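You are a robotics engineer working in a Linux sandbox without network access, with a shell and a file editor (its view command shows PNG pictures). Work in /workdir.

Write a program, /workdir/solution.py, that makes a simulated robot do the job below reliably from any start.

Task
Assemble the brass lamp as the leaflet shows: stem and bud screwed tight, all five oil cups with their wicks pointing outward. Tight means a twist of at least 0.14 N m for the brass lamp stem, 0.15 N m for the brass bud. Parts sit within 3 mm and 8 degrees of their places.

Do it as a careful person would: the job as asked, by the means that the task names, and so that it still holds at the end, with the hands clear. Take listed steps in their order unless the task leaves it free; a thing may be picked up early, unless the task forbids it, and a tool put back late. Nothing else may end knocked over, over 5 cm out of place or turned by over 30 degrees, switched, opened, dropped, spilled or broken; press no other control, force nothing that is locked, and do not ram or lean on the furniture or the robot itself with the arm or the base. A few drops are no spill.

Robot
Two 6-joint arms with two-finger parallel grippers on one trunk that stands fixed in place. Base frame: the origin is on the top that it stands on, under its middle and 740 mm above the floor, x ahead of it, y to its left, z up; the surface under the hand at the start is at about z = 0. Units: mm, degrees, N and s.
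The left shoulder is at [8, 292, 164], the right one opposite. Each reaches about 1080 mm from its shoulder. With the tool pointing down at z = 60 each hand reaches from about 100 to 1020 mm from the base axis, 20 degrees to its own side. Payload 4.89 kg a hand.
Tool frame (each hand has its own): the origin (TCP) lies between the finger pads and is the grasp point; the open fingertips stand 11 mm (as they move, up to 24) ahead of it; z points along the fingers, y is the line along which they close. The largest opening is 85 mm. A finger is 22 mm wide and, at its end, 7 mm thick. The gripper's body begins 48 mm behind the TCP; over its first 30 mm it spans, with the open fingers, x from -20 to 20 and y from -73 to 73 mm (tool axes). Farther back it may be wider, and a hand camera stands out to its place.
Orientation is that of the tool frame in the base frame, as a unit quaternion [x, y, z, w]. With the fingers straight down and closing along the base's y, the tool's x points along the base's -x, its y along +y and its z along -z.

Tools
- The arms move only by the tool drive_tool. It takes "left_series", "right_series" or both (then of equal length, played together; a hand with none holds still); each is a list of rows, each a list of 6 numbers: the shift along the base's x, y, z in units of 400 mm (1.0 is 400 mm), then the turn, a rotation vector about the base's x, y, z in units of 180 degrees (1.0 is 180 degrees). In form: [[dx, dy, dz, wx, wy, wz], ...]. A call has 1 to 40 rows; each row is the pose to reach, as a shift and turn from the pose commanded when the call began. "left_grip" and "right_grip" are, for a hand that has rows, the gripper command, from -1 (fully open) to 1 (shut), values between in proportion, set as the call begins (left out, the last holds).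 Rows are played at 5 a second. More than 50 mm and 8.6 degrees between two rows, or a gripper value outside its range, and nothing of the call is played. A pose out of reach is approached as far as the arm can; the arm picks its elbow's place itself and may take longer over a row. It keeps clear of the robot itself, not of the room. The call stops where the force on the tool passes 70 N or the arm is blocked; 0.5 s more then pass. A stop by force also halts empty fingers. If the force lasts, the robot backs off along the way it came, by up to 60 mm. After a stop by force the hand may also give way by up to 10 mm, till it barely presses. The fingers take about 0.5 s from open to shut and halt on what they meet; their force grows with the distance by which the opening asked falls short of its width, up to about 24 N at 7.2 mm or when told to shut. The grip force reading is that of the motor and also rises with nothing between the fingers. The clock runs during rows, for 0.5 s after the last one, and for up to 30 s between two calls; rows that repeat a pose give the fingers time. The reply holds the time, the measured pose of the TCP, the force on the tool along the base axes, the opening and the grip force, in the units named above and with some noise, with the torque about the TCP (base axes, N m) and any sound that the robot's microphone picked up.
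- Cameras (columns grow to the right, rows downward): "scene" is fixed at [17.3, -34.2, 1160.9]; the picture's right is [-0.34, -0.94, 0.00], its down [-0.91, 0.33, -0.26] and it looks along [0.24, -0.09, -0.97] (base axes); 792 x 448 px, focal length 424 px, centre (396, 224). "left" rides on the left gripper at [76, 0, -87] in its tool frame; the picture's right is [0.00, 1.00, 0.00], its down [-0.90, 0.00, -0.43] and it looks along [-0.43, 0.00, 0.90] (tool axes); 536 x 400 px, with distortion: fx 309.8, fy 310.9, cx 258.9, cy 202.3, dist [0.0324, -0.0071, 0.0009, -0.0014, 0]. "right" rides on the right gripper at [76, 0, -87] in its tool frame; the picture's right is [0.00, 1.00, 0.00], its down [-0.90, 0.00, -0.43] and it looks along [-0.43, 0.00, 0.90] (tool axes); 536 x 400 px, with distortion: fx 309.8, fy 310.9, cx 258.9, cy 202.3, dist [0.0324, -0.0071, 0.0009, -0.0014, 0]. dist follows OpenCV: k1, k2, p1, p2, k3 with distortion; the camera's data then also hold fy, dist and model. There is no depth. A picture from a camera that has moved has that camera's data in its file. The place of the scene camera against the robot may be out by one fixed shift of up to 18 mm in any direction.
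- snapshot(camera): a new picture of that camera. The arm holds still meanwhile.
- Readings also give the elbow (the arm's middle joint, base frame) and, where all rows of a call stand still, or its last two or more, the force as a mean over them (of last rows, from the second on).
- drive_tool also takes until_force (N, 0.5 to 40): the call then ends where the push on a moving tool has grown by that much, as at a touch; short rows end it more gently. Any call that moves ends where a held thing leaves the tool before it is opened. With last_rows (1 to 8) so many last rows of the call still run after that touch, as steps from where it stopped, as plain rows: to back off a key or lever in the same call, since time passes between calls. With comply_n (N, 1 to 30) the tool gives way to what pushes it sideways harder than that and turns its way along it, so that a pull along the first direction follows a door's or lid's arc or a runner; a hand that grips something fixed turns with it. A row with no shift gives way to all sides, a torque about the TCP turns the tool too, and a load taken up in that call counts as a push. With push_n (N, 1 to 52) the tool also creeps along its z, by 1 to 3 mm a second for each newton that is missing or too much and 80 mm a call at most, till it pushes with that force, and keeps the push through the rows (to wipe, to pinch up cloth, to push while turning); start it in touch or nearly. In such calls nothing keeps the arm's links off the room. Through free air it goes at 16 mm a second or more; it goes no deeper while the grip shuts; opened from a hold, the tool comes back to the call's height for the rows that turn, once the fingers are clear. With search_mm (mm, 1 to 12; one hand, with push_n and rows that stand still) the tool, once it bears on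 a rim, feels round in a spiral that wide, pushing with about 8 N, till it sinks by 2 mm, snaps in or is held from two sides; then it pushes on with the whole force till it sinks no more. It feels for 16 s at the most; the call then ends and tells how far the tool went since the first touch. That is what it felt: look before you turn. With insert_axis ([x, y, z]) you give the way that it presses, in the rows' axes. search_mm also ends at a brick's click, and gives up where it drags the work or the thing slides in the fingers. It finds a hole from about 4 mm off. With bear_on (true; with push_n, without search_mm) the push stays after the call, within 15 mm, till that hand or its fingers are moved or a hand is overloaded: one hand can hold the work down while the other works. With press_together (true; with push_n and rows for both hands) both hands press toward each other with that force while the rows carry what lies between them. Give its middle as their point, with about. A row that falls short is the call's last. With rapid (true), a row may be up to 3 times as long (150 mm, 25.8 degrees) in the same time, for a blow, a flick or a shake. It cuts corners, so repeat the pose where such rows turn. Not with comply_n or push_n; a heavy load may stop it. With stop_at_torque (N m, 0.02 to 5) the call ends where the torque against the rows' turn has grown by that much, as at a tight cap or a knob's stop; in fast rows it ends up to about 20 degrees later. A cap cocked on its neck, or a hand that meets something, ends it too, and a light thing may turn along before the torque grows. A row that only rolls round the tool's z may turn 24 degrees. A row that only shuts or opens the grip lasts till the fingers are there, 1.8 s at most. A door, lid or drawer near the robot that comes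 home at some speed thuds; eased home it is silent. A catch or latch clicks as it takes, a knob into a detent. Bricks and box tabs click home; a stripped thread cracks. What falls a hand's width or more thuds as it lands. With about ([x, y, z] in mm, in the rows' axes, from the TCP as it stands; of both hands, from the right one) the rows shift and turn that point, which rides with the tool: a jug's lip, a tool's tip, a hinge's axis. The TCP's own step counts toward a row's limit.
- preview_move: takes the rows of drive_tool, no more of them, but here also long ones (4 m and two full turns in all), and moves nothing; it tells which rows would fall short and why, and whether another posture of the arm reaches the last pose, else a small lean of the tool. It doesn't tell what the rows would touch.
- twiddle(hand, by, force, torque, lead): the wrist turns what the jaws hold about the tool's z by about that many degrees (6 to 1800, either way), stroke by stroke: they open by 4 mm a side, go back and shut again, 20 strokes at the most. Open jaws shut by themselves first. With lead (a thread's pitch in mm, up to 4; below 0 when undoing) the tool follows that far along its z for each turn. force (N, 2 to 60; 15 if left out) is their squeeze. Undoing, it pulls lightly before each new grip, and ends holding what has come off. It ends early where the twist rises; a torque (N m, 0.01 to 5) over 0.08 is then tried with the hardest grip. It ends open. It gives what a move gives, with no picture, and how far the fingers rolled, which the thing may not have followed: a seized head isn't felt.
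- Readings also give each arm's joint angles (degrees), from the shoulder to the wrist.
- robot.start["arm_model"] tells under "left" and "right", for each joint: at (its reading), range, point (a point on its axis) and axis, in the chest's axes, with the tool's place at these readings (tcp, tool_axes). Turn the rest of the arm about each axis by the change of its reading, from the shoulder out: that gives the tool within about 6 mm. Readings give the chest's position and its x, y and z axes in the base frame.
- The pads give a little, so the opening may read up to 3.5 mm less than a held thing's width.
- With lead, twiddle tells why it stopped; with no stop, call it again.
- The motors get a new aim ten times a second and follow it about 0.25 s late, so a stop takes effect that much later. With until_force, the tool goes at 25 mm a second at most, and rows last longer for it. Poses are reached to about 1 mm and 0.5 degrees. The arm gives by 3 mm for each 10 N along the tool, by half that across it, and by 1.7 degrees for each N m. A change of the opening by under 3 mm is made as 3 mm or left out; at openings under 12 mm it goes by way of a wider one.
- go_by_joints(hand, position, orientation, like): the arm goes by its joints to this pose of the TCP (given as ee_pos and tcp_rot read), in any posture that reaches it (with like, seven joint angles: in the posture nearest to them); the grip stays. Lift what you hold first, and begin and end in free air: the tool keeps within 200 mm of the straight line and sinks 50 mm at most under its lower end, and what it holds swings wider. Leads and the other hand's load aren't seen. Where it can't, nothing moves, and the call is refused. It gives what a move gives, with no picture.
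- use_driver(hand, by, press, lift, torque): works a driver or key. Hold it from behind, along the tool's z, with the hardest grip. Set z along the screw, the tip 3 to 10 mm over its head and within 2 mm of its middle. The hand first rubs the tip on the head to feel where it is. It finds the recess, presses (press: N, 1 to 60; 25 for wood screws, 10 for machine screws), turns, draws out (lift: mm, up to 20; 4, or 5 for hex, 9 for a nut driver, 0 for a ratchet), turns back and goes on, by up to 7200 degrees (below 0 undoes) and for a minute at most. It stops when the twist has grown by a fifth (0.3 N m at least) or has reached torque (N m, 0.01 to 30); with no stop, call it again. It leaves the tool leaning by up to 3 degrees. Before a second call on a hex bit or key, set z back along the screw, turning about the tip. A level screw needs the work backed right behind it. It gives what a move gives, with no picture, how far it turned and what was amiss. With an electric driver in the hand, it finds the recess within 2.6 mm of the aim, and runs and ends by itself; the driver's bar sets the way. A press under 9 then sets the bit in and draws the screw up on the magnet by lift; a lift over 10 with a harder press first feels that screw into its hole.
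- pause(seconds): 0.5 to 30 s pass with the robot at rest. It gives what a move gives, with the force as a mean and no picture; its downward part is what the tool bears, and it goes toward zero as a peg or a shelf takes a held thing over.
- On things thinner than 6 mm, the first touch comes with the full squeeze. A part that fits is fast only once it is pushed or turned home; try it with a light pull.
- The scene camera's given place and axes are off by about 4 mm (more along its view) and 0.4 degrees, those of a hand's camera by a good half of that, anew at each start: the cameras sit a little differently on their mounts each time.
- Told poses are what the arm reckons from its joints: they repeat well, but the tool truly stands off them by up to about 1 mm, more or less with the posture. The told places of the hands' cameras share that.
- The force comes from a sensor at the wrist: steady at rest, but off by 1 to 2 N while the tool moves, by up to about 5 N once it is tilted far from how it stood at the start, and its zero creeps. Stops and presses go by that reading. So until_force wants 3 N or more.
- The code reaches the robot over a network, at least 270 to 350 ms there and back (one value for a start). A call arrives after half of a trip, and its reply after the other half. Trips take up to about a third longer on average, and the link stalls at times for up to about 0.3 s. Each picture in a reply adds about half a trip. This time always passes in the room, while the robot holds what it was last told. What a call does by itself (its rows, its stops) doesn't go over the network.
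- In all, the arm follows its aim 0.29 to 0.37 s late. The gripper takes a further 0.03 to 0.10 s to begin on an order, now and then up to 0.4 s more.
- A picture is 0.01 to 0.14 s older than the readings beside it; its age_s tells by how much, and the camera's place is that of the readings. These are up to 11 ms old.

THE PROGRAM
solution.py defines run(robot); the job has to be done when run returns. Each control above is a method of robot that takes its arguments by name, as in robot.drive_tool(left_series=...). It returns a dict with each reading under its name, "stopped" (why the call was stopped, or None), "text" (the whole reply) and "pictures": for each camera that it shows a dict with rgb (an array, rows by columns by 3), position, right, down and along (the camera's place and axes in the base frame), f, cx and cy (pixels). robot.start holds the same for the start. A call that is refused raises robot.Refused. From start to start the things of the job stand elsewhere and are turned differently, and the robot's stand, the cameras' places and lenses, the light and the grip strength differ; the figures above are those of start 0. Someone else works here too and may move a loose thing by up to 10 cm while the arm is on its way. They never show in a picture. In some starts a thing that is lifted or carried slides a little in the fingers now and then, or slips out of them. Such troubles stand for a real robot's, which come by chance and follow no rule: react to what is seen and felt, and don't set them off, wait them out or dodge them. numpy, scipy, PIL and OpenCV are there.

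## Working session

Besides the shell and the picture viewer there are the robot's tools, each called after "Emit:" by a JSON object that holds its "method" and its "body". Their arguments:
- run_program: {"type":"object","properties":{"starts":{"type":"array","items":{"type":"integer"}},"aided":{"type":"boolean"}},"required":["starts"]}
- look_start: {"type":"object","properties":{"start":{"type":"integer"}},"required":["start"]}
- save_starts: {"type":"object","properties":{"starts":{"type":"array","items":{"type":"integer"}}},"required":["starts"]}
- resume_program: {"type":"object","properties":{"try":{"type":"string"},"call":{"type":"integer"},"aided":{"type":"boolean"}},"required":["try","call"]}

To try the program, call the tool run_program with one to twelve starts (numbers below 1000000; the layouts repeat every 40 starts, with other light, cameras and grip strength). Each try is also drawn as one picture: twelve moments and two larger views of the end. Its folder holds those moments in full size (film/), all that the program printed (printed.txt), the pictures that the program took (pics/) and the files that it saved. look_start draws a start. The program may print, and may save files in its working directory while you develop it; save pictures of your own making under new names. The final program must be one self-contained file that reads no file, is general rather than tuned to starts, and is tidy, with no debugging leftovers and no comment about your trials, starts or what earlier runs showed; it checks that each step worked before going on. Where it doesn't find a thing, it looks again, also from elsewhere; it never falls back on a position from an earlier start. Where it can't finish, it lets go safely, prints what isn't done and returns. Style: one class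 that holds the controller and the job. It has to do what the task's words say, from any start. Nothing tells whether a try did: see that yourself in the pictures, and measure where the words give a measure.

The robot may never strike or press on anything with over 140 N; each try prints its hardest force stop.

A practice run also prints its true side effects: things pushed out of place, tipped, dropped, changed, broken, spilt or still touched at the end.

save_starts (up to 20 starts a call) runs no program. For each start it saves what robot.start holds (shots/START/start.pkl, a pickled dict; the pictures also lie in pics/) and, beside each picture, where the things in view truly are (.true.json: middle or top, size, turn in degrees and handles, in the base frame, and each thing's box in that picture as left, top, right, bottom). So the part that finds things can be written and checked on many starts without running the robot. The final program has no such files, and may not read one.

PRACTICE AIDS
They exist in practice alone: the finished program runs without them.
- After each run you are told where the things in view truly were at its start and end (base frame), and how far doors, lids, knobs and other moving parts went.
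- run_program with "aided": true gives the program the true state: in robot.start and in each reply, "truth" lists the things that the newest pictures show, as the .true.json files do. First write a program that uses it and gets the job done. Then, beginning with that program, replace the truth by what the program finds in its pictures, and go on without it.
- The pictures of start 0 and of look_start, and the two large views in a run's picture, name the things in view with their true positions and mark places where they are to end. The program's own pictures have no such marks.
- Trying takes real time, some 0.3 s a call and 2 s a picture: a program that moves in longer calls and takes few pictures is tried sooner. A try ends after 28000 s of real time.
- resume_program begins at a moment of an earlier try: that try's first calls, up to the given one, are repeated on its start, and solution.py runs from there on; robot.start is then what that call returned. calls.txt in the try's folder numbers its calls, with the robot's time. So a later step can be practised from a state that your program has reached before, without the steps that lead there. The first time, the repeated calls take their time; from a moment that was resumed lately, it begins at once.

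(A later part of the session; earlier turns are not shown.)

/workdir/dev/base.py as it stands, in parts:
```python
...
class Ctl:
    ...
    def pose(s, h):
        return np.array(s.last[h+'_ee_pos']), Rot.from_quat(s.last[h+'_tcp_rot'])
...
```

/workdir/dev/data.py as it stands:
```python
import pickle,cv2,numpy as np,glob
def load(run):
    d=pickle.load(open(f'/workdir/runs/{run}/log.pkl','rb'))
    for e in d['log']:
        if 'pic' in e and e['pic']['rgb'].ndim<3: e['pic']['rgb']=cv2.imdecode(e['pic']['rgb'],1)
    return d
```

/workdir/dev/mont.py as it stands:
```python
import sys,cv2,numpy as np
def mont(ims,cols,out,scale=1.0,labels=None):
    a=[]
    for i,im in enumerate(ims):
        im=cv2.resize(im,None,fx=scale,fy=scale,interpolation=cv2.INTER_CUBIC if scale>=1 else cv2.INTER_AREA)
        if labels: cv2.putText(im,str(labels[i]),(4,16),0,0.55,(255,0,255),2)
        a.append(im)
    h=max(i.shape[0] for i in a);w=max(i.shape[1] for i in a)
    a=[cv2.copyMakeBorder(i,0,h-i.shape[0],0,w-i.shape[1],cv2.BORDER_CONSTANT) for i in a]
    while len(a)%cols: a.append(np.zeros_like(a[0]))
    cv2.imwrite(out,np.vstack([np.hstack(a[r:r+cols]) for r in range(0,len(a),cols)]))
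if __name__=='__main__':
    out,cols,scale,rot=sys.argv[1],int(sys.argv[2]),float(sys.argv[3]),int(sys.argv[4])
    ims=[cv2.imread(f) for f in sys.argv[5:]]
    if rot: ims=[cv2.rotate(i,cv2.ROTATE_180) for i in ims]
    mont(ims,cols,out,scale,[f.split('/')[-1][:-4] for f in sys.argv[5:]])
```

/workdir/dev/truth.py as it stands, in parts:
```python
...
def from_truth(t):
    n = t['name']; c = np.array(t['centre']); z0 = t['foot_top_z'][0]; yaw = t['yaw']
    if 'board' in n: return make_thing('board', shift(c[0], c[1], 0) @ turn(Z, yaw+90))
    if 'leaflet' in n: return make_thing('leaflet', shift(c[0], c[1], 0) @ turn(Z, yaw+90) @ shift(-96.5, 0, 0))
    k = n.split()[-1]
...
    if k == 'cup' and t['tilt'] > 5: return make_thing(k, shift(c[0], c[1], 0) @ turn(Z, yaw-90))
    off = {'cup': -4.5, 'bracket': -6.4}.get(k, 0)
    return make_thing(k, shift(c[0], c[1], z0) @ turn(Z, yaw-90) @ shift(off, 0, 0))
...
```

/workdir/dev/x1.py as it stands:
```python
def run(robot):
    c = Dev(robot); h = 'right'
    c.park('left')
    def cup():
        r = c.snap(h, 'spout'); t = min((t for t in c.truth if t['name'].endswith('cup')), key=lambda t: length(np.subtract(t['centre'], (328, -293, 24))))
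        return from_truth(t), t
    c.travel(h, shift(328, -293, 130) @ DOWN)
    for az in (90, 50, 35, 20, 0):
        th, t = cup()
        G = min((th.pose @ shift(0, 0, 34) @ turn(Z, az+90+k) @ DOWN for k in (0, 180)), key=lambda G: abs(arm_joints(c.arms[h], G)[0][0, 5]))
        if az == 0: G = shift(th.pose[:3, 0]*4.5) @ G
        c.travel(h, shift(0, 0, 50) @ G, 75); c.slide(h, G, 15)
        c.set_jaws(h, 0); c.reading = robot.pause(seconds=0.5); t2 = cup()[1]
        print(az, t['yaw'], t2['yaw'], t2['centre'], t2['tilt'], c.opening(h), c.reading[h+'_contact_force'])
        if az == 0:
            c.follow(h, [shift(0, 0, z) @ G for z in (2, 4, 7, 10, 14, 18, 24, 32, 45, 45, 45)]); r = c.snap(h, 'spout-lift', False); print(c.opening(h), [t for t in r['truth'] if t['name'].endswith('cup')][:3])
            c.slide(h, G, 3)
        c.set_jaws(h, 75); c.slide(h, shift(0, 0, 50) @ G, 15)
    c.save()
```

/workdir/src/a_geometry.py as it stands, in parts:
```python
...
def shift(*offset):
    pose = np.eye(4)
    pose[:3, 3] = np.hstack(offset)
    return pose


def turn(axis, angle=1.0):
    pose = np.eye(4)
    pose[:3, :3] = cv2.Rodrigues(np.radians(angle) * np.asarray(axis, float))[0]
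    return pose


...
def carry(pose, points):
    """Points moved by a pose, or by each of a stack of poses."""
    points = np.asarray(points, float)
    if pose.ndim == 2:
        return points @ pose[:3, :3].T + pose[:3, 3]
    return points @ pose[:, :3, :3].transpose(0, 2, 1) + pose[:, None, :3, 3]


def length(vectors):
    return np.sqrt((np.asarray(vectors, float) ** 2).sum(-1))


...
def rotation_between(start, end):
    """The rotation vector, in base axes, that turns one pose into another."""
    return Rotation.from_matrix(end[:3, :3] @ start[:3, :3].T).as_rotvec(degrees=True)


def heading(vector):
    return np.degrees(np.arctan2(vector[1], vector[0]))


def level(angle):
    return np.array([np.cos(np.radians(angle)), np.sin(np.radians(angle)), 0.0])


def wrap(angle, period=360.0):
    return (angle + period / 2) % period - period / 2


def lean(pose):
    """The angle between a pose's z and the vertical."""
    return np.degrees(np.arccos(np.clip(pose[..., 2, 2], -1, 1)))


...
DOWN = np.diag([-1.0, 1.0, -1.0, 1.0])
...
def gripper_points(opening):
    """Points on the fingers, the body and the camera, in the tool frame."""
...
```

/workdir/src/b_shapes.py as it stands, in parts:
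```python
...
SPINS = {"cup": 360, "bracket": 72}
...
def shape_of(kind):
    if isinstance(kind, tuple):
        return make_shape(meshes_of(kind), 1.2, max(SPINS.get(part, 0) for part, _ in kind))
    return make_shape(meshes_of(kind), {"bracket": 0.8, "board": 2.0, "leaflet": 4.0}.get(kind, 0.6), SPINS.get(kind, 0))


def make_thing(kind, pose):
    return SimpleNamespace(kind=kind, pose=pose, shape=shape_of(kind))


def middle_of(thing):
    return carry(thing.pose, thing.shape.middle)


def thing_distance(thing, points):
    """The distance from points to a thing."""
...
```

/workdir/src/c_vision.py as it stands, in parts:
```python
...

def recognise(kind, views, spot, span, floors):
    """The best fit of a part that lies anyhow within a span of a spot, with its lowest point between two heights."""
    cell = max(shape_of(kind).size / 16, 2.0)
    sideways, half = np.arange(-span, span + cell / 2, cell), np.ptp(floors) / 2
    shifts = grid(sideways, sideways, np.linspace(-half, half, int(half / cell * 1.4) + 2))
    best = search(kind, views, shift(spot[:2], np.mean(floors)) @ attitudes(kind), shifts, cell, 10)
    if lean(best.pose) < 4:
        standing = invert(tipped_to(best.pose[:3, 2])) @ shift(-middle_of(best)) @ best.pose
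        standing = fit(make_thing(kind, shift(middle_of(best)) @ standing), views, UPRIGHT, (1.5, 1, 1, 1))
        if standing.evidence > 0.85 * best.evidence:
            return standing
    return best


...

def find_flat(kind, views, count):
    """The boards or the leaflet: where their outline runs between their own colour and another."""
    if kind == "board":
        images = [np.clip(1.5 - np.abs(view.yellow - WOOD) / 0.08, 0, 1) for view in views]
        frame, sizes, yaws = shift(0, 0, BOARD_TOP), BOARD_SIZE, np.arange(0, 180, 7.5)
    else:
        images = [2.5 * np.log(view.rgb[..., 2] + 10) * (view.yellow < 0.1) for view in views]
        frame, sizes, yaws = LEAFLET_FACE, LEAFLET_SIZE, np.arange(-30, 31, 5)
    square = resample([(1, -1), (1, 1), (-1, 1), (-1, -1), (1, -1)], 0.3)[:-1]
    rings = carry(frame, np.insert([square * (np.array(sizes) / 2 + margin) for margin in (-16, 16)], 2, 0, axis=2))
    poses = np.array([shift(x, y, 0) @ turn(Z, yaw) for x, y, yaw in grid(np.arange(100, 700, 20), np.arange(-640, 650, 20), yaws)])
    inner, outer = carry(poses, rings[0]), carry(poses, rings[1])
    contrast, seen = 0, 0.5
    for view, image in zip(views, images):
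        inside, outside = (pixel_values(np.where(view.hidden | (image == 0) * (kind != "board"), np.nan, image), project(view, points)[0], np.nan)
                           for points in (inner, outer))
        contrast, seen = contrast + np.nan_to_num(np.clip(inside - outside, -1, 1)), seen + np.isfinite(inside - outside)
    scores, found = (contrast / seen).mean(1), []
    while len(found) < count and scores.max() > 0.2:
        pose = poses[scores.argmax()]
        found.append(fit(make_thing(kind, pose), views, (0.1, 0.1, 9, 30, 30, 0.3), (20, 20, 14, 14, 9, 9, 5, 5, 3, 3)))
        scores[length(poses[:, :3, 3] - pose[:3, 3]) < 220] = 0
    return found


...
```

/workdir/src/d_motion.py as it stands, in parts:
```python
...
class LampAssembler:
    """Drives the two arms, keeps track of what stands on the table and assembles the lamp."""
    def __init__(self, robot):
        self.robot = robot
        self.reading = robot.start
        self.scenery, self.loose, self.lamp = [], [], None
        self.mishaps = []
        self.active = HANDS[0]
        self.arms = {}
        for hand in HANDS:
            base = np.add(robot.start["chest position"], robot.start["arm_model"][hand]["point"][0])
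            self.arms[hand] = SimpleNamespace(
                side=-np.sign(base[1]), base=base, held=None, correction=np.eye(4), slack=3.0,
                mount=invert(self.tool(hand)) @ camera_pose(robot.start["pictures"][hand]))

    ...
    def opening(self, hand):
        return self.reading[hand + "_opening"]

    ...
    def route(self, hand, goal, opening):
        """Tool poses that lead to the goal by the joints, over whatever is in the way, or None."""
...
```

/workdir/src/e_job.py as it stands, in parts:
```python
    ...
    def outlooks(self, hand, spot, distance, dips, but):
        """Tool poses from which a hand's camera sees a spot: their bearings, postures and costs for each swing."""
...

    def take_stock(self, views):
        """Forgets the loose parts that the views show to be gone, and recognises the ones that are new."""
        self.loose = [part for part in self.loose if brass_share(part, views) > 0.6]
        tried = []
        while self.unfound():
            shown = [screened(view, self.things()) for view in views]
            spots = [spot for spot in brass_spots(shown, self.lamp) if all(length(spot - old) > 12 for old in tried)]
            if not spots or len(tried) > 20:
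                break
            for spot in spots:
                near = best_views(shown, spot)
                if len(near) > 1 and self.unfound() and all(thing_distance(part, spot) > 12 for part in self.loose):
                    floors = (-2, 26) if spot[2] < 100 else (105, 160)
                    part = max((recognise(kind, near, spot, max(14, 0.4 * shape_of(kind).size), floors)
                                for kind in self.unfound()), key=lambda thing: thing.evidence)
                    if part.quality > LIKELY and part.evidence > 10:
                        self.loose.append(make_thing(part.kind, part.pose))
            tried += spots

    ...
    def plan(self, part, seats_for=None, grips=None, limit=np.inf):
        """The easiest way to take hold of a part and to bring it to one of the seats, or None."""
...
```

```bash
        """Opens the jaws and draws back; what they held is noted where it was left."""
        hand, arm = plan.hand, self.arms[plan.hand]
        if arm.held:
            self.loose.insert(0, make_thing(arm.held.kind, self.tool(hand) @ arm.held.pose))
            arm.held = None
        self.set_jaws(hand, plan.grip.opening)
        self.slide(hand, self.tool(hand) @ shift(0, 0, -plan.grip.way), 12)

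    def still_holds(self, hand):
        """Tells whether the jaws hold something; a part that has slipped out is noted below where that was."""
        arm = self.arms[hand]
        if arm.held and self.opening(hand) < 3:
            self.loose.insert(0, make_thing(arm.held.kind, self.tool(hand) @ arm.held.pose))
            arm.held = None
        return arm.held is not None

    def track_held(self, hand, view):
        """Updates how the part sits in the jaws; tells whether the view shows that."""
        arm = self.arms[hand]
        view = screened(view, [self.lamp])
        view.pose = invert(view.tool) @ view.pose
        held = track(arm.held, [view], IN_HAND)
        if held.quality < SURE:
            held = max(held, track(arm.held, [view], 3 * IN_HAND, 10), key=lambda thing: thing.evidence)
        if held.quality > LIKELY:
            arm.held = make_thing(held.kind, held.pose)
        return held.quality > LIKELY

    def pick(self, part, plan):
        """Grips a part and lifts it off; tells whether it is in the jaws."""
        hand, grip = plan.hand, plan.grip
        if not self.reach_for(part, plan, (2, 2, 2, 1, 1, 1)):
            return False
        self.set_jaws(hand, 0)
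        tool = self.tool(hand)
        if not -5 < self.opening(hand) - grip.width < 3:
            self.mishaps.append((hand, tool))
            self.let_go(plan)
            return False
        self.loose = [other for other in self.loose if other is not part]
        self.arms[hand].held = make_thing(part.kind, invert(grip.pose))
        lifted = [shift(0, 0, height) @ tool for height in (2, 4, 7, 10, 14, 18)]
        if self.follow(hand, lifted + self.line(lifted[-1], lifted[-1] @ shift(0, 0, -40), 5), until_force=12):
            return True
        self.mishaps.append((hand, tool))
        if self.still_holds(hand):
            self.slide(hand, tool, 2, until_force=5)
            self.let_go(plan)
        return False

    def sight_seat(self, hand, seat):
        """From one picture, the tool pose that puts the held part on the lamp's seat nearest to a given one, or None."""
        view = self.look(hand)
        if not self.track_held(hand, view):
            return None
        held = self.arms[hand].held
        view = screened(view, [make_thing(held.kind, view.tool @ held.pose)])
        before = self.lamp.pose
        if not self.locate_lamp([view]):
            return None
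        seat = shift(self.lamp.pose[:3, 3] - before[:3, 3]) @ seat
        seat = min(self.lamp_seats(held.kind), key=lambda other: length((other - seat)[:3].ravel()))
        return seat @ invert(held.pose)

    def insert(self, hand, goal):
        """Lowers the held part by feel, trying around the goal where it meets a rim; tells whether it went in."""
        rim, entered = DEPTHS[self.arms[hand].held.kind]
        height = rim + 4
        for offset in FEELING:
            raised = shift(self.tool(hand)[:2, 3] - goal[:2, 3], height) @ goal
            self.follow(hand, self.line(self.tool(hand), raised, 6) + [shift(offset[:2], height) @ goal] * 2)
            self.slide(hand, shift(offset[:2], -3) @ goal, 1.5, until_force=4)
            height = self.tool(hand)[2, 3] - goal[2, 3]
            if not self.still_holds(hand) or not entered < height < rim + 3:
                break
            height += 4
        return self.still_holds(hand) and height <= entered

    def put_on_lamp(self, plan):
        """Carries the held part to the lamp and sets it in its seat; tells whether that is over."""
        hand, arm = plan.hand, self.arms[plan.hand]
        for _ in range(4):
            seat = self.choose_seat(plan, self.lamp_seats) if self.still_holds(hand) else None
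            if seat is None:
                break
            clear = self.lamp.shape.skin[:, 2].max() + 18 - seat[2, 3]
            if not self.travel(hand, shift(0, 0, clear) @ seat @ invert(arm.held.pose)):
                continue
            goal = self.sight_seat(hand, seat) if self.still_holds(hand) else None
            if goal is None or length((goal - self.tool(hand))[:2, 3]) > 15:
                continue
            self.slide(hand, shift(0, 0, clear) @ goal, 5)
            if self.slide(hand, shift(0, 0, DEPTHS[arm.held.kind][0] + 12) @ goal, 5, until_force=6):
                goal = self.sight_seat(hand, seat)
                if goal is not None and self.insert(hand, goal):
                    self.let_go(plan)
                    break
            self.slide(hand, shift(0, 0, 45) @ self.tool(hand), 6)
        return not self.still_holds(hand)

    def put_down(self, plan):
        """Sets the held part on a free part of the table, or else on what is below it."""
        hand = plan.hand
        for _ in range(3):
            seat = self.choose_seat(plan, self.table_seats) if self.still_holds(hand) else None
            if seat is None or self.travel(hand, shift(0, 0, 45) @ seat @ invert(self.arms[hand].held.pose)):
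                break
        if self.still_holds(hand):
            held, tool = self.arms[hand].held, self.tool(hand)
            height = carry(tool @ held.pose, held.shape.points)[:, 2].min()
            self.slide(hand, shift(0, 0, -height - 5) @ tool, 2, until_force=4)
            self.let_go(plan)

    def bring(self, part):
        """Takes a part to the lamp or, where no grip allows that, to a better place and attitude on the table."""
        plan = self.plan(part, self.lamp_seats, limit=120)
        if not plan or plan.cost > 70:
            plan = self.plan(part, self.table_seats, limit=plan.cost - 50 if plan else np.inf) or plan
        if plan and self.pick(part, plan):
            self.track_held(plan.hand, self.look(plan.hand))
            if plan.seats_for == self.table_seats or not self.put_on_lamp(plan):
                self.put_down(plan)

    def twiddle(self, hand, angle, torque):
        """Turns what is between the jaws; tells whether the twist rose to the torque."""
        self.reading = self.robot.twiddle(hand=hand, by=angle, force=20, torque=torque, lead=np.copysign(PITCH, angle))
        return "twist" in (self.reading["stopped"] or "")

    def screw(self, part, angle):
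        """Turns a part that stands on its thread by up to an angle; tells whether it came tight."""
        upright = make_thing(part.kind, shift(self.lamp.pose[:2, 3], part.pose[2, 3]))
        known = self.loose
        self.loose = [upright if other is part else other for other in known]
        plan = self.plan(upright, grips=[grip for grip in grips_for(part.kind) if grip.pitch == 0])
        tight = False
        if plan and self.reach_for(upright, plan, (0.1, 0.1, 1, 0.7, 0.7, 1)):
            while angle > 0 and not tight:
                tight, angle = self.twiddle(plan.hand, 900, RUN_DOWN_TORQUE), angle - 900
            if tight:
                self.twiddle(plan.hand, 90, FINAL_TORQUE)
            elif angle < 0:
                self.twiddle(plan.hand, angle, FINAL_TORQUE)
            self.let_go(plan)
        self.loose = known
        return tight

    # ------------------------------------------------------------ the steps

    def misfit(self, part):
        """For the nearest free seat: its socket, and how far the part is aside, above and turned from it."""
        sockets = [k for k in range(5 if part.kind == "cup" else 1) if (part.kind, k) not in self.lamp.kind]
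        offsets = {k: invert(self.lamp.pose @ seat_of(part.kind, k)) @ part.pose for k in sockets}
        socket = min(sockets, key=lambda k: length(offsets[k][:3, 3]))
        offset = offsets[socket]
        turned = length(rotation_between(np.eye(4), offset)) if part.kind == "cup" else lean(offset)
        return SimpleNamespace(socket=socket, aside=length(offset[:2, 3]), above=offset[2, 3], turned=turned)

    def mount(self, kind):
        """Puts one more part on the lamp, looking after each move at what came of it; tells whether it sits."""
        turns, tight = 0, kind not in THREADED
        for attempt in range(1, 15):
            part = self.find(kind)
            if not part:
                break
            off = self.misfit(part)
            if off.aside < 2.5 and abs(off.above) < 2 and off.turned < 5 and tight:
                yaw = heading((part if kind == "bracket" else self.lamp).pose[:3, 0])
                self.lamp = make_thing(self.lamp.kind + ((kind, off.socket),), shift(self.lamp.pose[:3, 3]) @ turn(Z, yaw))
                self.loose = sorted(self.loose[1:], key=lambda other: length(middle_of(other) - self.lamp.pose[:3, 3]))
                return True
            if kind in THREADED and off.aside < 4 and off.above < DEPTHS[kind][1] + 1 and off.turned < 10 and turns < 3:
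                tight, turns = self.screw(part, -1500 if tight else 1800), turns + 1
            else:
                turns, tight = 0, kind not in THREADED
                self.bring(part)
                if attempt % 5 == 0:
                    self.loose.reverse()
        return False

    def inspect(self):
        """Looks the finished lamp over; cups that no longer sit right count as loose again."""
        views = self.look_round(self.lamp.pose[:3, 3] + 140 * Z, 240, 3)
        if not views or not self.locate_lamp(views):
            return
        for place in self.lamp.kind[4:]:
            seat = self.lamp.pose @ seat_of(*place)
            cup = track(make_thing("cup", seat), views, (3, 3, 8, 2, 2, 2))
            if cup.quality < LIKELY or length((cup.pose - seat)[:3, 3]) > 3 or length(rotation_between(seat, cup.pose)) > 6.5:
                self.lamp = make_thing(tuple(other for other in self.lamp.kind if other != place), self.lamp.pose)
                self.loose.insert(0, make_thing("cup", cup.pose))

    def assemble(self):
        for hand in HANDS:
            self.slide(hand, shift(0, 0, max(400 - self.tool(hand)[2, 3], 0)) @ self.tool(hand), 45)
        if not (any(self.survey(dips) for dips in ((72, 60), (60, 72), (50, 80))) and all(map(self.calibrate, HANDS))):
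            return
        for _ in range(3):
            if not all(map(self.mount, self.unmounted())):
                return
            self.inspect()
            if not self.unmounted():
                return

    def finish(self):
        """Leaves the hands empty and clear, and says what isn't done."""
        for hand in (self.active, OTHER[self.active]):
            self.park(hand)
        if self.unmounted():
            print("Not done; still to go on the lamp:", ", ".join(self.unmounted()))
        else:
            print("The lamp is assembled.")


def run(robot):
    assembler = LampAssembler(robot)
    try:
        assembler.assemble()
    except robot.Refused as refusal:
        print("The robot refused a move:", refusal)
    assembler.finish()
EOF
python3 - <<'EOF'
p='/workdir/src/d_motion.py'; s=open(p).read()
s=s.replace('''ROBOT_GAP, ROOM_GAP = 42.0, 25.0
PARKED = np.array([0.0, -5.0, 52.0, 47.0, 90.0, 0.0])
SWINGS = (0.0, 60.0)
''','''PARTS = ("stem", "bracket", "bud") + ("cup",) * 5
THREADED, PITCH = ("stem", "bud"), 1.25
RUN_DOWN_TORQUE, FINAL_TORQUE = 0.2, 0.26
# How far above its seat a part stands on the rim when it misses, and below what height it has gone in.
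DEPTHS = {"stem": (11, 8), "bracket": (36, 4), "bud": (10, 7.3), "cup": (11.4, 6)}
FEELING = [radius * level(angle) for radius, angles in ((0, [0]), (1.3, (0, 180, 60, 240, 120, 300)), (2.4, range(30, 390, 40)))
           for angle in angles]

LIKELY, SURE = 0.27, 0.38
ON_TABLE = np.array([0.1, 0.1, 4, 2, 2, 0.4])
IN_HAND = np.array([2, 8, 6, 4, 0.6, 5])
OVERVIEW = [(300, 260, 20), (300, -80, 20), (300, -400, 20)]
NOOKS = [(80, -170, 20), (520, -330, 20), (200, -560, 20), (470, 0, 20), (100, 170, 20), (520, 330, 20), (200, 520, 20),
         (-60, -250, 20), (-60, 250, 20)]

ROBOT_GAP, ROOM_GAP = 42.0, 25.0
TIGHT = (1.5, 5.0)
PARKED = np.array([0.0, -5.0, 52.0, 47.0, 90.0, 0.0])
SWINGS = (0.0, 60.0)
''')
open(p,'w').write(s)
p='/workdir/src/c_vision.py'; s=open(p).read()
s=s.replace('''def track(thing''','''def find_lamp(kind, views, spot, span):
    """The best fit of the lamp, standing on the table within a span of a spot."""
    sideways = np.arange(-span, span + 1, 5)
    return search(kind, views, shift(spot[:2], 0) @ attitudes(kind), grid(sideways, sideways, [0]), 5, 3, (0.1, 0.1, 30, 30, 30, 0.5))


def track(thing''')
open(p,'w').write(s)
p='/workdir/dev/build.py'
open(p,'w').write('''import sys,glob
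def source():
    out=''
    for f in sorted(glob.glob('/workdir/src/*.py')):
        t=open(f).read().rstrip()+'\\n'
        out+=('' if not out else '\\n' if t.startswith('    ') else '\\n\\n')+t
    return out
if __name__=='__main__':
    src=source()
    for f in sys.argv[1:]: src+='\\n\\n'+open(f).read()
    open('/workdir/solution.py','w').write(src)
    compile(src,'solution.py','exec')
''')
p='/workdir/dev/lib.py'; s=open(p).read()
s=s.replace("import sys,glob,time,pickle","import os; os.environ['OMP_NUM_THREADS']=os.environ['OPENBLAS_NUM_THREADS']='1'\nimport sys,glob,time,pickle")
s=s.replace("for _f in sorted(glob.glob('/workdir/src/*.py')): exec(compile(open(_f).read(),_f,'exec'))","import build; open('/tmp/lamp_src.py','w').write(build.source()); exec(compile(build.source(),'/tmp/lamp_src.py','exec'))")
s=s.replace("BALL=all_directions(20)\n","")
open(p,'w').write(s)
p='/workdir/dev/truth.py'; s=open(p).read()
s=s.replace("    if k == 'cup' and t['tilt']:","    if k == 'foot': return make_thing((('foot', 0),), shift(c[0], c[1], 0))\n    if k == 'cup' and t['tilt'] > 5:")
open(p,'w').write(s)
EOF
python3 dev/build.py && wc solution.py
```

```text
 1465  9544 77956 solution.py
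```

```bash
cd /workdir && cat > dev/plantest.py <<'EOF'
exec(open('/workdir/dev/lib.py').read())
import resource
LAY=pickle.load(open('/workdir/dev/layouts.pkl','rb'))
rng=np.random.default_rng(int(sys.argv[2]) if len(sys.argv)>2 else 0)
def world(s):
    st=pickle.load(open(f'/workdir/shots/{s}/start.pkl','rb'))
    c=LampAssembler(SimpleNamespace(start=st))
    T=[(t,from_truth(t)) for t in LAY[s]]
    c.scenery=[u for t,u in T if u.kind in('board','leaflet')]
    c.lamp=[u for t,u in T if isinstance(u.kind,tuple)][0]
    for t,u in T:
        if u.kind=='cup' and t['tilt']>5:
            for _ in range(200):
                P=turn(Z,rng.uniform(0,360))@turn(Y,47)@turn(Z,rng.uniform(0,360))@shift(0,0,-14.6)
                P[2,3]-=carry(P,u.shape.points)[:,2].min(); u.pose=shift(t['centre'][:2],0)@P
                if min(thing_distance(b,carry(u.pose,u.shape.points)).min() for b in c.scenery)>0: break
    c.loose=[u for t,u in T if u.kind in PARTS]
    return c
if __name__=='__main__':
  W={s:world(s) for s in eval(sys.argv[1])}; out={s:[] for s in W}
  for step,kind in enumerate(PARTS):
    for s,c in W.items():
        parts=sorted([p for p in c.loose if p.kind==kind],key=lambda p:length(middle_of(p)-c.lamp.pose[:3,3]))
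        if not parts: continue
        p=parts[0]; t0=time.time(); pl=c.plan(p,c.lamp_seats,limit=120); note=''
        if not pl or pl.cost>70:
            note=' DIRECT %s'%(pl and round(pl.cost)); pl=c.plan(p,c.table_seats,limit=pl.cost-50 if pl else np.inf) or pl
        dt=time.time()-t0
        if not pl: print(s,kind,np.round(middle_of(p)),'lean %.0f'%lean(p.pose),'NO PLAN',note,'%.1fs'%dt,flush=True)
        elif pl.cost>28 or note or dt>2: print(s,kind,np.round(middle_of(p)),'lean %.0f'%lean(p.pose),pl.hand,'sw',pl.swing,'cost %.0f pitch %d tilt %.0f w %d op %d'%(pl.cost,pl.grip.pitch,lean(p.pose@pl.grip.pose@DOWN),pl.grip.width,pl.grip.opening),pl.seats_for.__name__,note,'%.1fs'%dt,flush=True)
        c.loose=[q for q in c.loose if q is not p]
        c.lamp=make_thing(c.lamp.kind+((kind,max(step-3,0)),),shift(c.lamp.pose[:3,3])@turn(Z,180))
        if pl: c.active=pl.hand
  print(resource.getrusage(0).ru_maxrss/1e3,'MB')
EOF
time python3 dev/plantest.py "range(40)" 2>&1 | tail -70
```

```text
9 cup [ 260. -163.   13.] lean 47 left sw 0 cost 39 pitch 30 tilt 20 w 51 op 66 lamp_seats  0.1s
11 cup [ 296. -166.   14.] lean 47 left sw 0 cost 46 pitch -30 tilt 22 w 42 op 51 lamp_seats  1.5s
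12 cup [ 339. -181.   13.] lean 47 left sw 0 cost 29 pitch 30 tilt 19 w 42 op 58 lamp_seats  0.5s
14 cup [130. -23.  17.] lean 0 left sw 0 cost 48 pitch 0 tilt 0 w 42 op 58 lamp_seats  4.5s
15 cup [ 301. -176.   13.] lean 47 NO PLAN  DIRECT None 1.2s
17 cup [ 323. -150.   13.] lean 47 left sw 0 cost 39 pitch -30 tilt 25 w 42 op 51 lamp_seats  1.0s
24 cup [ 365. -223.   14.] lean 47 NO PLAN  DIRECT None 2.6s
32 cup [356. -71.  14.] lean 47 right sw 0 cost 53 pitch -45 tilt 17 w 51 op 66 lamp_seats  0.3s
7 cup [ 331. -172.   13.] lean 47 NO PLAN  DIRECT None 0.9s
23 cup [394. -63.  14.] lean 47 left sw 0 cost 32 pitch -45 tilt 12 w 42 op 58 lamp_seats  0.3s
25 cup [ 166. -256.   14.] lean 47 left sw 1 cost 63 pitch 30 tilt 20 w 42 op 58 lamp_seats  0.2s
26 cup [ 309. -167.   14.] lean 47 left sw 0 cost 38 pitch 30 tilt 23 w 42 op 51 lamp_seats  0.3s
27 cup [ 424. -161.   14.] lean 47 left sw 0 cost 33 pitch 45 tilt 12 w 51 op 66 lamp_seats  0.1s
37 cup [ 86. -25.  17.] lean 0 right sw 0 cost 69 pitch -30 tilt 30 w 42 op 58 lamp_seats  4.7s
3 cup [ 168. -261.   17.] lean 0 left sw 0 cost 28 pitch -30 tilt 30 w 51 op 66 lamp_seats  1.7s
5 cup [ 157. -140.   13.] lean 47 right sw 0 cost 31 pitch 45 tilt 6 w 51 op 66 lamp_seats  0.0s
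8 cup [ 163. -331.   14.] lean 47 NO PLAN  DIRECT None 0.7s
24 cup [ 170. -351.   17.] lean 0 left sw 0 cost 55 pitch -15 tilt 15 w 51 op 66 lamp_seats  2.1s
30 cup [ 169. -116.   14.] lean 47 right sw 0 cost 40 pitch -45 tilt 14 w 42 op 58 lamp_seats  0.6s
32 cup [ 497. -247.   14.] lean 47 right sw 0 cost 36 pitch -15 tilt 34 w 42 op 58 lamp_seats  0.1s
36 cup [ 376. -288.   14.] lean 47 NO PLAN  DIRECT None 2.3s
38 cup [108. -38.  17.] lean 0 right sw 0 cost 34 pitch -15 tilt 15 w 51 op 66 lamp_seats  3.0s
10 cup [ 486. -362.   14.] lean 47 right sw 0 cost 36 pitch 45 tilt 21 w 42 op 58 lamp_seats  0.6s
11 cup [ 502. -324.   14.] lean 47 right sw 0 cost 52 pitch 60 tilt 19 w 42 op 51 lamp_seats  0.3s
12 cup [ 216. -502.   14.] lean 47 right sw 0 cost 53 pitch 45 tilt 19 w 42 op 58 lamp_seats  0.3s
18 cup [ 493. -292.   13.] lean 47 left sw 0 cost 52 pitch -45 tilt 15 w 42 op 58 table_seats  DIRECT None 2.0s
21 cup [ 205. -214.   14.] lean 47 right sw 0 cost 50 pitch 30 tilt 21 w 42 op 51 lamp_seats  0.8s
22 cup [ 180. -473.   13.] lean 47 NO PLAN  DIRECT None 0.8s
23 cup [ 457. -307.   14.] lean 47 NO PLAN  DIRECT None 1.5s
24 cup [ 502. -442.   14.] lean 47 right sw 0 cost 34 pitch -15 tilt 33 w 42 op 58 lamp_seats  0.0s
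28 cup [ 160. -517.   14.] lean 47 right sw 1 cost 93 pitch 90 tilt 44 w 42 op 51 lamp_seats  DIRECT 93 0.8s
38 cup [ 161. -288.   14.] lean 47 left sw 1 cost 69 pitch 30 tilt 22 w 51 op 60 lamp_seats  0.2s
39 cup [ 491. -365.   14.] lean 47 NO PLAN  DIRECT None 1.9s
2 cup [ 296. -454.   13.] lean 47 NO PLAN  DIRECT None 0.4s
8 cup [ 330. -469.   13.] lean 47 right sw 0 cost 28 pitch -15 tilt 32 w 51 op 66 lamp_seats  0.1s
16 cup [ 498. -362.   13.] lean 47 right sw 0 cost 32 pitch 45 tilt 6 w 51 op 66 lamp_seats  0.1s
17 cup [ 161. -355.   14.] lean 47 left sw 0 cost 75 pitch 15 tilt 32 w 42 op 51 lamp_seats  DIRECT 75 0.6s
18 cup [ 390. -460.   14.] lean 47 right sw 0 cost 45 pitch -15 tilt 33 w 42 op 51 lamp_seats  0.1s
20 cup [ 175. -363.   13.] lean 47 left sw 0 cost 185 pitch -60 tilt 14 w 51 op 60 table_seats  DIRECT None 0.5s
23 cup [ 272. -339.   13.] lean 47 left sw 0 cost 33 pitch -30 tilt 22 w 42 op 58 lamp_seats  0.3s
28 cup [ 305. -560.   13.] lean 47 right sw 0 cost 32 pitch 45 tilt 17 w 42 op 58 table_seats  DIRECT None 0.4s
29 cup [ 419. -406.   13.] lean 47 right sw 0 cost 33 pitch -30 tilt 21 w 51 op 66 lamp_seats  0.1s
31 cup [  52. -269.   17.] lean 0 left sw 1 cost 28 pitch -15 tilt 15 w 42 op 58 lamp_seats  1.0s
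33 cup [ 494. -292.   13.] lean 47 right sw 0 cost 62 pitch -15 tilt 32 w 51 op 66 lamp_seats  0.4s
35 cup [ 495. -386.   13.] lean 47 NO PLAN  DIRECT None 0.8s
36 cup [ 504. -387.   14.] lean 47 left sw 0 cost 53 pitch -30 tilt 24 w 51 op 60 lamp_seats  0.2s
37 cup [  58. -265.   17.] lean 0 right sw 0 cost 43 pitch 30 tilt 30 w 51 op 66 lamp_seats  2.5s
461.168 MB
real	1m13.906s
user	1m13.201s
sys	0m0.576s
```

```bash
cd /workdir && cat > dev/trace.py <<'EOF'
import pickle, time, resource, traceback
np.set_printoptions(precision=1, suppress=True, linewidth=200)
TR = SimpleNamespace(file=None, depth=0, c=None, truth=[], log=[], drop=None)
def _desc(x):
    if isinstance(x, SimpleNamespace):
        if hasattr(x, 'shape') and hasattr(x, 'kind'):
            k = x.kind if isinstance(x.kind, str) else 'lamp%d' % len(x.kind)
            return '%s%s lean %.1f yaw %.1f' % (k, x.pose[:3, 3], lean(x.pose), heading(x.pose[:3, 0])) + (' q %.2f e %.0f' % (x.quality, x.evidence) if hasattr(x, 'quality') else '') + _vs(x)
        if hasattr(x, 'grip'): return 'plan(%s sw%d cost %.0f pitch %d w%d op%d %s)' % (x.hand, x.swing, x.cost, x.grip.pitch, x.grip.width, x.grip.opening, getattr(x.seats_for, '__name__', ''))
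        if hasattr(x, 'aside'): return 'socket %d aside %.1f above %.1f turned %.1f' % (x.socket, x.aside, x.above, x.turned)
        if hasattr(x, 'lens'): return 'view'
    if isinstance(x, np.ndarray): return 'pose%s tilt %.0f' % (x[:3, 3], lean(x @ DOWN)) if x.shape == (4, 4) else str(x)
    if isinstance(x, list): return '[%d]' % len(x)
    if isinstance(x, float): return '%.1f' % x
    if isinstance(x, tuple) and x and isinstance(x[0], tuple): return 'lamp%d' % len(x)
    if isinstance(x, tuple): return '(' + ','.join(map(_desc, x)) + ')'
    return getattr(x, '__name__', str(x))
def _vs(x):
    k = x.kind if isinstance(x.kind, str) else 'foot'
    c = [t for t in TR.truth if t['name'].endswith(k) and 'foot_top_z' in t]
    if not c or k in ('leaflet', 'board') or x.pose[2, 2] < -0.5 and length(x.pose[:2, 3]) < 60: return ''
    t = min(c, key=lambda t: length(np.subtract(t['centre'], middle_of(x))))
    if t['tilt'] > 8: return ' <truth %s tilt %d>' % (t['centre'], t['tilt'])
    p = shift(t['centre'][0], t['centre'][1], t['foot_top_z'][0]) @ turn(Z, t['yaw']-90) @ shift({'cup': -4.5, 'bracket': -6.4}.get(k, 0), 0, 0)
    return ' <err %s%s>' % (x.pose[:3, 3]-p[:3, 3], ' %.0f' % wrap(heading(x.pose[:3, 0])-heading(p[:3, 0]), x.shape.spin) if k in SPINS else '')
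def _say(text):
    TR.file.write('%4.0f %4.0f %s%s\n' % (TR.c.reading['time'] if TR.c else 0, time.process_time(), ' '*TR.depth, text)); TR.file.flush()
def _wrap(owner, name, enter=False, args=True, quiet=False, extra=None):
    f = owner[name] if isinstance(owner, dict) else getattr(owner, name)
    @functools.wraps(f)
    def g(*a, **k):
        shown = ', '.join(_desc(x) for x in a if not isinstance(x, LampAssembler)) if args else ''
        if enter: _say('> %s %s' % (name, shown))
        TR.depth += enter
        try: r = f(*a, **k)
        finally: TR.depth -= enter
        if not (quiet and r): _say('%s %s= %s%s' % (name, '' if enter else '(%s) ' % shown, _desc(r), ' ' + extra(*a) if extra else ''))
        return r
    if isinstance(owner, dict): owner[name] = g
    else: setattr(owner, name, g)
def _state(c, hand, *_):
    r = c.reading
    return '| %s F %s op %.1f %s' % (r[hand+'_ee_pos'], r[hand+'_contact_force'], c.opening(hand), (r['stopped'] or '')[-50:]) + ''.join(' ' + l for l in r['text'].split('\n') if 'sound' in l or 'heard' in l or 'rolled' in l)
for _n in ('survey', 'calibrate', 'find', 'examine', 'bring', 'pick', 'put_on_lamp', 'put_down', 'screw', 'mount', 'inspect', 'take_stock', 'insert', 'reach_for', 'nudge'):
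    if hasattr(LampAssembler, _n): _wrap(LampAssembler, _n, enter=True)
for _n in ('plan', 'misfit', 'sight_seat', 'choose_seat'): _wrap(LampAssembler, _n, args=False)
for _n in ('twiddle', 'set_jaws'): _wrap(LampAssembler, _n, extra=_state)
for _n in ('play', 'travel'): _wrap(LampAssembler, _n, quiet=True, extra=_state)
_wrap(LampAssembler, 'route', quiet=True)
for _n in ('recognise', 'track', 'find_lamp'): _wrap(globals(), _n, args=False)
_look, _init, _fit = LampAssembler.look, LampAssembler.__init__, fit
def fit(*a, **k):
    r = _fit(*a, **k)
    if sys._getframe(1).f_code.co_name in ('reach_for', 'calibrate', 'find_flat'): _say('fit = ' + _desc(r) + (' mount %s %s' % (r.mount_error[:3, 3], rotation_between(np.eye(4), r.mount_error)*10) if len(a) > 5 else ''))
    return r
import sys
class _Robot:
    def __init__(s, robot): s.r = robot
    def __getattr__(s, n): return getattr(s.r, n)
    def snapshot(s, **k):
        r = s.r.snapshot(**k); TR.truth = r.get('truth', []); TR.last = r['pictures'][k['camera']]; return r
def _look2(c, hand):
    v = _look(c, hand); p = dict(TR.last); p['rgb'] = cv2.imencode('.png', p['rgb'])[1]; arm = c.arms[hand]
    bare = lambda t: t and (t.kind, t.pose)
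    pickle.dump(dict(cam=hand, tag=sys._getframe(1).f_code.co_name, pic=p, truth=TR.truth, reading={k: x for k, x in c.reading.items() if k not in ('truth', 'pictures')}, mount=arm.mount, corr=arm.correction, slack=arm.slack,
                     lamp=bare(c.lamp), loose=[bare(t) for t in c.loose], scenery=[bare(t) for t in c.scenery], held=bare(arm.held)), TR.pics); TR.pics.flush()
    _say('look #%d %s %s' % (TR.count, hand, _desc(v.tool))); TR.count += 1
    return v
def _init2(c, robot):
    TR.file, TR.pics, TR.count = open('trace.txt', 'w'), open('looks.pkl', 'wb'), 0
    _init(c, _Robot(robot)); TR.c = c
LampAssembler.look, LampAssembler.__init__ = _look2, _init2
_run = run
def run(robot):
    try: _run(robot)
    except Exception: _say(traceback.format_exc()); raise
    finally: print('cpu %.0f s, %.0f MB, %d looks' % (time.process_time(), resource.getrusage(0).ru_maxrss/1e3, TR.count))
EOF
cat > dev/data.py <<'EOF'
import pickle,cv2,numpy as np,glob,os
def load(run):
    if os.path.exists(f'/workdir/runs/{run}/looks.pkl'):
        f=open(f'/workdir/runs/{run}/looks.pkl','rb'); L=[]
        while True:
            try: L.append(pickle.load(f))
            except EOFError: break
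        d=dict(log=L)
    else: d=pickle.load(open(f'/workdir/runs/{run}/log.pkl','rb'))
    for e in d['log']:
        if 'pic' in e and e['pic']['rgb'].ndim<3: e['pic']['rgb']=cv2.imdecode(e['pic']['rgb'],1)
    return d
EOF
cat > /tmp/t7.py <<'EOF'
exec(open('/workdir/dev/plantest.py').read().split("if __name__")[0])
c=world(9); arm=c.arms['left']
# orientation check of outlooks against the old looking_at
spot=np.array([300.,0,20]); b,dip,d=40,60,200
along=level(b)*np.cos(np.radians(dip))-Z*np.sin(np.radians(dip)); right=level(b+90)
cam=shift(spot-d*along); cam[:3,:3]=np.stack([right,np.cross(along,right),along],1)
print(cam, shift(spot) @ turn(Z, b + 90) @ turn(X, 90 + dip) @ shift(0, 0, -d),sep='\n')
t0=time.time(); o=c.outlooks('left',spot,200,(58,70,45,32),None); print(time.time()-t0,np.isfinite(o.costs).sum(),np.sort(o.costs[0])[:10])
t0=time.time(); r=c.route('left',o.tools[o.costs[0].argmin()],85); print(time.time()-t0,len(r))
for k in ('cup','bracket','stem','bud','board','leaflet',(('foot',0),),(('foot',0),('stem',0),('bracket',0),('bud',0),('cup',0))):
    shape_of.cache_clear(); t0=time.time(); s=shape_of(k); print(k,len(s.skin),len(s.edges),len(s.points),s.table.shape,'%.1fs'%(time.time()-t0),resource.getrusage(0).ru_maxrss/1e3)
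print(len(gripper_points(58)))
EOF
python3 /tmp/t7.py
```

```text
[[ -0.64   0.66   0.38 223.4 ]
 [  0.77   0.56   0.32 -64.28]
 [  0.     0.5   -0.87 193.21]
 [  0.     0.     0.     1.  ]]
[[ -0.64   0.66   0.38 223.4 ]
 [  0.77   0.56   0.32 -64.28]
 [  0.     0.5   -0.87 193.21]
 [  0.     0.     0.     1.  ]]
0.06264996528625488 245 [12.   12.   13.   13.28 14.   14.   14.   14.   14.   14.  ]
0.0117340087890625 17
cup 66200 3468 392 (135, 122, 112) 0.1s 187.316
bracket 62412 10016 1134 (179, 185, 77) 0.2s 206.044
stem 72592 5252 800 (110, 110, 216) 0.2s 215.008
bud 20016 1872 298 (103, 103, 126) 0.1s 215.008
board 130000 650 9702 (122, 108, 29) 0.1s 215.008
leaflet 51888 940 11953 (46, 86, 58) 0.0s 215.008
(('foot', 0),) 105792 12180 2900 (124, 124, 64) 0.1s 215.008
(('foot', 0), ('stem', 0), ('bracket', 0), ('bud', 0), ('cup', 0)) 192044 32788 5254 (140, 124, 151) 0.3s 215.008
249
```

Emit:
{"method": "run_program", "body": {"starts": [9,28,22,3], "aided": true}}

```text
start 9: the program ran to its end; ended at 25 s after 8 calls; force stops 0; side effects: none; picture: runs/018_start9/film.png
truly, at the start (base frame, mm): brass lamp foot middle [293.0, -15.0, 24.0], turned -82.0 degrees; five-armed brass bracket middle [369.0, 220.0, 33.0], turned -86.0 degrees; brass oil cup middle [262.0, -164.0, 9.0], turned -155.0 degrees; brass oil cup middle [127.0, -107.0, 15.0], turned -173.0 degrees; brass oil cup middle [324.0, -293.0, 24.0], turned -87.0 degrees; brass oil cup middle [454.0, 38.0, 15.0], turned -16.0 degrees; brass oil cup middle [443.0, -117.0, 15.0], turned 59.0 degrees; brass lamp stem middle [250.0, 142.0, 80.0], turned -86.0 degrees; brass bud middle [243.0, 252.0, 42.0], turned -86.0 degrees; brass lamp leaflet middle [604.0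, 7.0, 133.0], turned -90.0 degrees; stem board middle [330.0, 218.0, 16.0], turned -86.0 degrees; oil cup board middle [330.0, -313.0, 10.0], turned -87.0 degrees
truly, at the end (base frame, mm): brass lamp foot middle [293.0, -15.0, 24.0], turned -82.0 degrees; five-armed brass bracket middle [369.0, 220.0, 33.0], turned -86.0 degrees; brass oil cup middle [262.0, -164.0, 9.0], turned -155.0 degrees; brass oil cup middle [127.0, -107.0, 15.0], turned -173.0 degrees; brass oil cup middle [324.0, -293.0, 24.0], turned -87.0 degrees; brass oil cup middle [454.0, 38.0, 15.0], turned -16.0 degrees; brass oil cup middle [443.0, -117.0, 15.0], turned 59.0 degrees; brass lamp stem middle [250.0, 142.0, 80.0], turned -86.0 degrees; brass bud middle [243.0, 252.0, 42.0], turned -86.0 degrees
Not done; still to go on the lamp: stem, bracket, bud, cup, cup, cup, cup, cup
cpu 1 s, 91 MB, 0 looks

start 28: the program ran to its end; ended at 25 s after 8 calls; force stops 0; side effects: none; picture: runs/018_start28/film.png
truly, at the start (base frame, mm): brass lamp foot middle [324.0, -155.0, 24.0], turned -111.0 degrees; five-armed brass bracket middle [364.0, 160.0, 33.0], turned -90.0 degrees; brass oil cup middle [32.0, -189.0, 15.0], turned 156.0 degrees; brass oil cup middle [161.0, -518.0, 9.0], turned -79.0 degrees; brass oil cup middle [326.0, -395.0, 24.0], turned -90.0 degrees; brass oil cup middle [554.0, -423.0, 15.0], turned 15.0 degrees; brass oil cup middle [307.0, -560.0, 14.0], turned 131.0 degrees; brass lamp stem middle [240.0, 91.0, 80.0], turned -90.0 degrees; brass bud middle [240.0, 201.0, 42.0], turned -90.0 degrees; brass lamp leaflet middle [598.0, -136.0, 133.0], turned -89.0 degrees; stem board middle [325.0, 160.0, 16.0], turned -90.0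 degrees; oil cup board middle [330.0, -415.0, 10.0], turned -90.0 degrees
truly, at the end (base frame, mm): brass lamp foot middle [324.0, -155.0, 24.0], turned -111.0 degrees; five-armed brass bracket middle [364.0, 160.0, 33.0], turned -90.0 degrees; brass oil cup middle [32.0, -189.0, 15.0], turned 156.0 degrees; brass oil cup middle [161.0, -518.0, 9.0], turned -79.0 degrees; brass oil cup middle [326.0, -395.0, 24.0], turned -90.0 degrees; brass oil cup middle [554.0, -423.0, 15.0], turned 15.0 degrees; brass oil cup middle [307.0, -560.0, 14.0], turned 131.0 degrees; brass lamp stem middle [240.0, 91.0, 80.0], turned -90.0 degrees; brass bud middle [240.0, 201.0, 42.0], turned -90.0 degrees
Not done; still to go on the lamp: stem, bracket, bud, cup, cup, cup, cup, cup
cpu 1 s, 91 MB, 0 looks

start 22: the program ran to its end; ended at 24 s after 8 calls; force stops 0; side effects: none; picture: runs/018_start22/film.png
truly, at the start (base frame, mm): brass lamp foot middle [268.0, -150.0, 24.0], turned -110.0 degrees; five-armed brass bracket middle [341.0, 200.0, 33.0], turned -82.0 degrees; brass oil cup middle [439.0, -228.0, 15.0], turned 42.0 degrees; brass oil cup middle [181.0, -472.0, 14.0], turned 137.0 degrees; brass oil cup middle [328.0, -394.0, 24.0], turned -89.0 degrees; brass oil cup middle [51.0, -240.0, 15.0], turned -61.0 degrees; brass oil cup middle [491.0, -441.0, 15.0], turned -69.0 degrees; brass lamp stem middle [228.0, 113.0, 80.0], turned -82.0 degrees; brass bud middle [212.0, 222.0, 42.0], turned -82.0 degrees; brass lamp leaflet middle [598.0, -114.0, 133.0], turned -89.0 degrees; oil cup board middle [333.0, -414.0, 10.0], turned -89.0 degrees; stem board middle [302.0, 194.0, 16.0], turned -82.0 degrees
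truly, at the end (base frame, mm): brass lamp foot middle [268.0, -150.0, 24.0], turned -110.0 degrees; five-armed brass bracket middle [341.0, 200.0, 33.0], turned -82.0 degrees; brass oil cup middle [439.0, -228.0, 15.0], turned 42.0 degrees; brass oil cup middle [181.0, -472.0, 14.0], turned 137.0 degrees; brass oil cup middle [328.0, -394.0, 24.0], turned -89.0 degrees; brass oil cup middle [51.0, -240.0, 15.0], turned -61.0 degrees; brass oil cup middle [491.0, -441.0, 15.0], turned -69.0 degrees; brass lamp stem middle [228.0, 113.0, 80.0], turned -82.0 degrees; brass bud middle [212.0, 222.0, 42.0], turned -82.0 degrees
Not done; still to go on the lamp: stem, bracket, bud, cup, cup, cup, cup, cup
cpu 1 s, 91 MB, 0 looks

start 3: the program ran to its end; ended at 25 s after 8 calls; force stops 0; side effects: none; picture: runs/018_start3/film.png
truly, at the start (base frame, mm): brass lamp foot middle [283.0, -47.0, 24.0], turned -82.0 degrees; five-armed brass bracket middle [352.0, 222.0, 33.0], turned -99.0 degrees; brass oil cup middle [96.0, -185.0, 15.0], turned 38.0 degrees; brass oil cup middle [168.0, -257.0, 15.0], turned -179.0 degrees; brass oil cup middle [325.0, -295.0, 24.0], turned -90.0 degrees; brass oil cup middle [601.0, -343.0, 15.0], turned 135.0 degrees; brass oil cup middle [421.0, -149.0, 15.0], turned -58.0 degrees; brass lamp stem middle [218.0, 172.0, 80.0], turned -99.0 degrees; brass bud middle [235.0, 281.0, 42.0], turned -99.0 degrees; brass lamp leaflet middle [587.0, -40.0, 133.0], turned -90.0 degrees; oil cup board middle [330.0, -315.0, 10.0], turned -90.0 degrees; stem board middle [313.0, 228.0, 16.0], turned -99.0 degrees
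truly, at the end (base frame, mm): brass lamp foot middle [283.0, -47.0, 24.0], turned -82.0 degrees; five-armed brass bracket middle [352.0, 222.0, 33.0], turned -99.0 degrees; brass oil cup middle [96.0, -185.0, 15.0], turned 38.0 degrees; brass oil cup middle [168.0, -257.0, 15.0], turned -179.0 degrees; brass oil cup middle [325.0, -295.0, 24.0], turned -90.0 degrees; brass oil cup middle [601.0, -343.0, 15.0], turned 135.0 degrees; brass oil cup middle [421.0, -149.0, 15.0], turned -58.0 degrees; brass lamp stem middle [218.0, 172.0, 80.0], turned -99.0 degrees; brass bud middle [235.0, 281.0, 42.0], turned -99.0 degrees
Not done; still to go on the lamp: stem, bracket, bud, cup, cup, cup, cup, cup
cpu 1 s, 91 MB, 0 looks
```

```bash
cd /workdir && head -30 runs/018_start9/trace.txt; cat runs/018_start9/calls.txt; sed -n '/def load/,$p' dev/data.py >/dev/null; tail -3 /tmp/mon.txt
```

```text
   3    0 > survey (72,60)
   3    0 survey = False
   3    0 > survey (60,72)
   3    1 survey = False
   3    1 > survey (50,80)
   3    1 survey = False
   3    1 route (left, pose[409.5 286.  612.8] tilt 0, 85.3) = None
   3    1 travel (left, pose[409.5 286.  612.8] tilt 0) = False | [546.6, 125.1, 400.1] F [-0.1, 0.4, -0.5] op 85.3 
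   7    1 route (left, pose[409.5 286.  612.8] tilt 0, 85.3) = None
   7    1 travel (left, pose[409.5 286.  612.8] tilt 0) = False | [546.5, 125.2, 459.7] F [-0.1, 0.0, -0.1] op 85.3 
  11    1 route (left, pose[409.5 286.  612.8] tilt 0, 85.3) = None
  11    1 travel (left, pose[409.5 286.  612.8] tilt 0) = False | [546.9, 125.4, 519.6] F [0.5, -0.6, 0.3] op 85.3 
  14    1 route (right, pose[ 409.5 -286.   612.8] tilt 0, 85.3) = None
  14    1 travel (right, pose[ 409.5 -286.   612.8] tilt 0) = False | [526.5, -316.8, 400.4] F [0.0, 0.2, -0.6] op 85.3 
  18    1 route (right, pose[ 409.5 -286.   612.8] tilt 0, 85.3) = None
  18    1 travel (right, pose[ 409.5 -286.   612.8] tilt 0) = False | [525.7, -316.7, 460.5] F [-0.7, 0.5, 0.3] op 85.3 
  22    1 route (right, pose[ 409.5 -286.   612.8] tilt 0, 85.3) = None
  22    1 travel (right, pose[ 409.5 -286.   612.8] tilt 0) = False | [525.8, -316.8, 519.9] F [-0.1, 0.2, -0.3] op 85.3 
1 1.8 s drive_tool
2 3.4 s drive_tool
3 7.2 s drive_tool
4 11.0 s drive_tool
5 14.5 s drive_tool
6 18.1 s drive_tool
7 21.7 s drive_tool
8 25.3 s drive_tool
09:20:47
Mem:            3984         337        3526          13         339        3646
0.07 0.16 0.28 2/130 3142
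```

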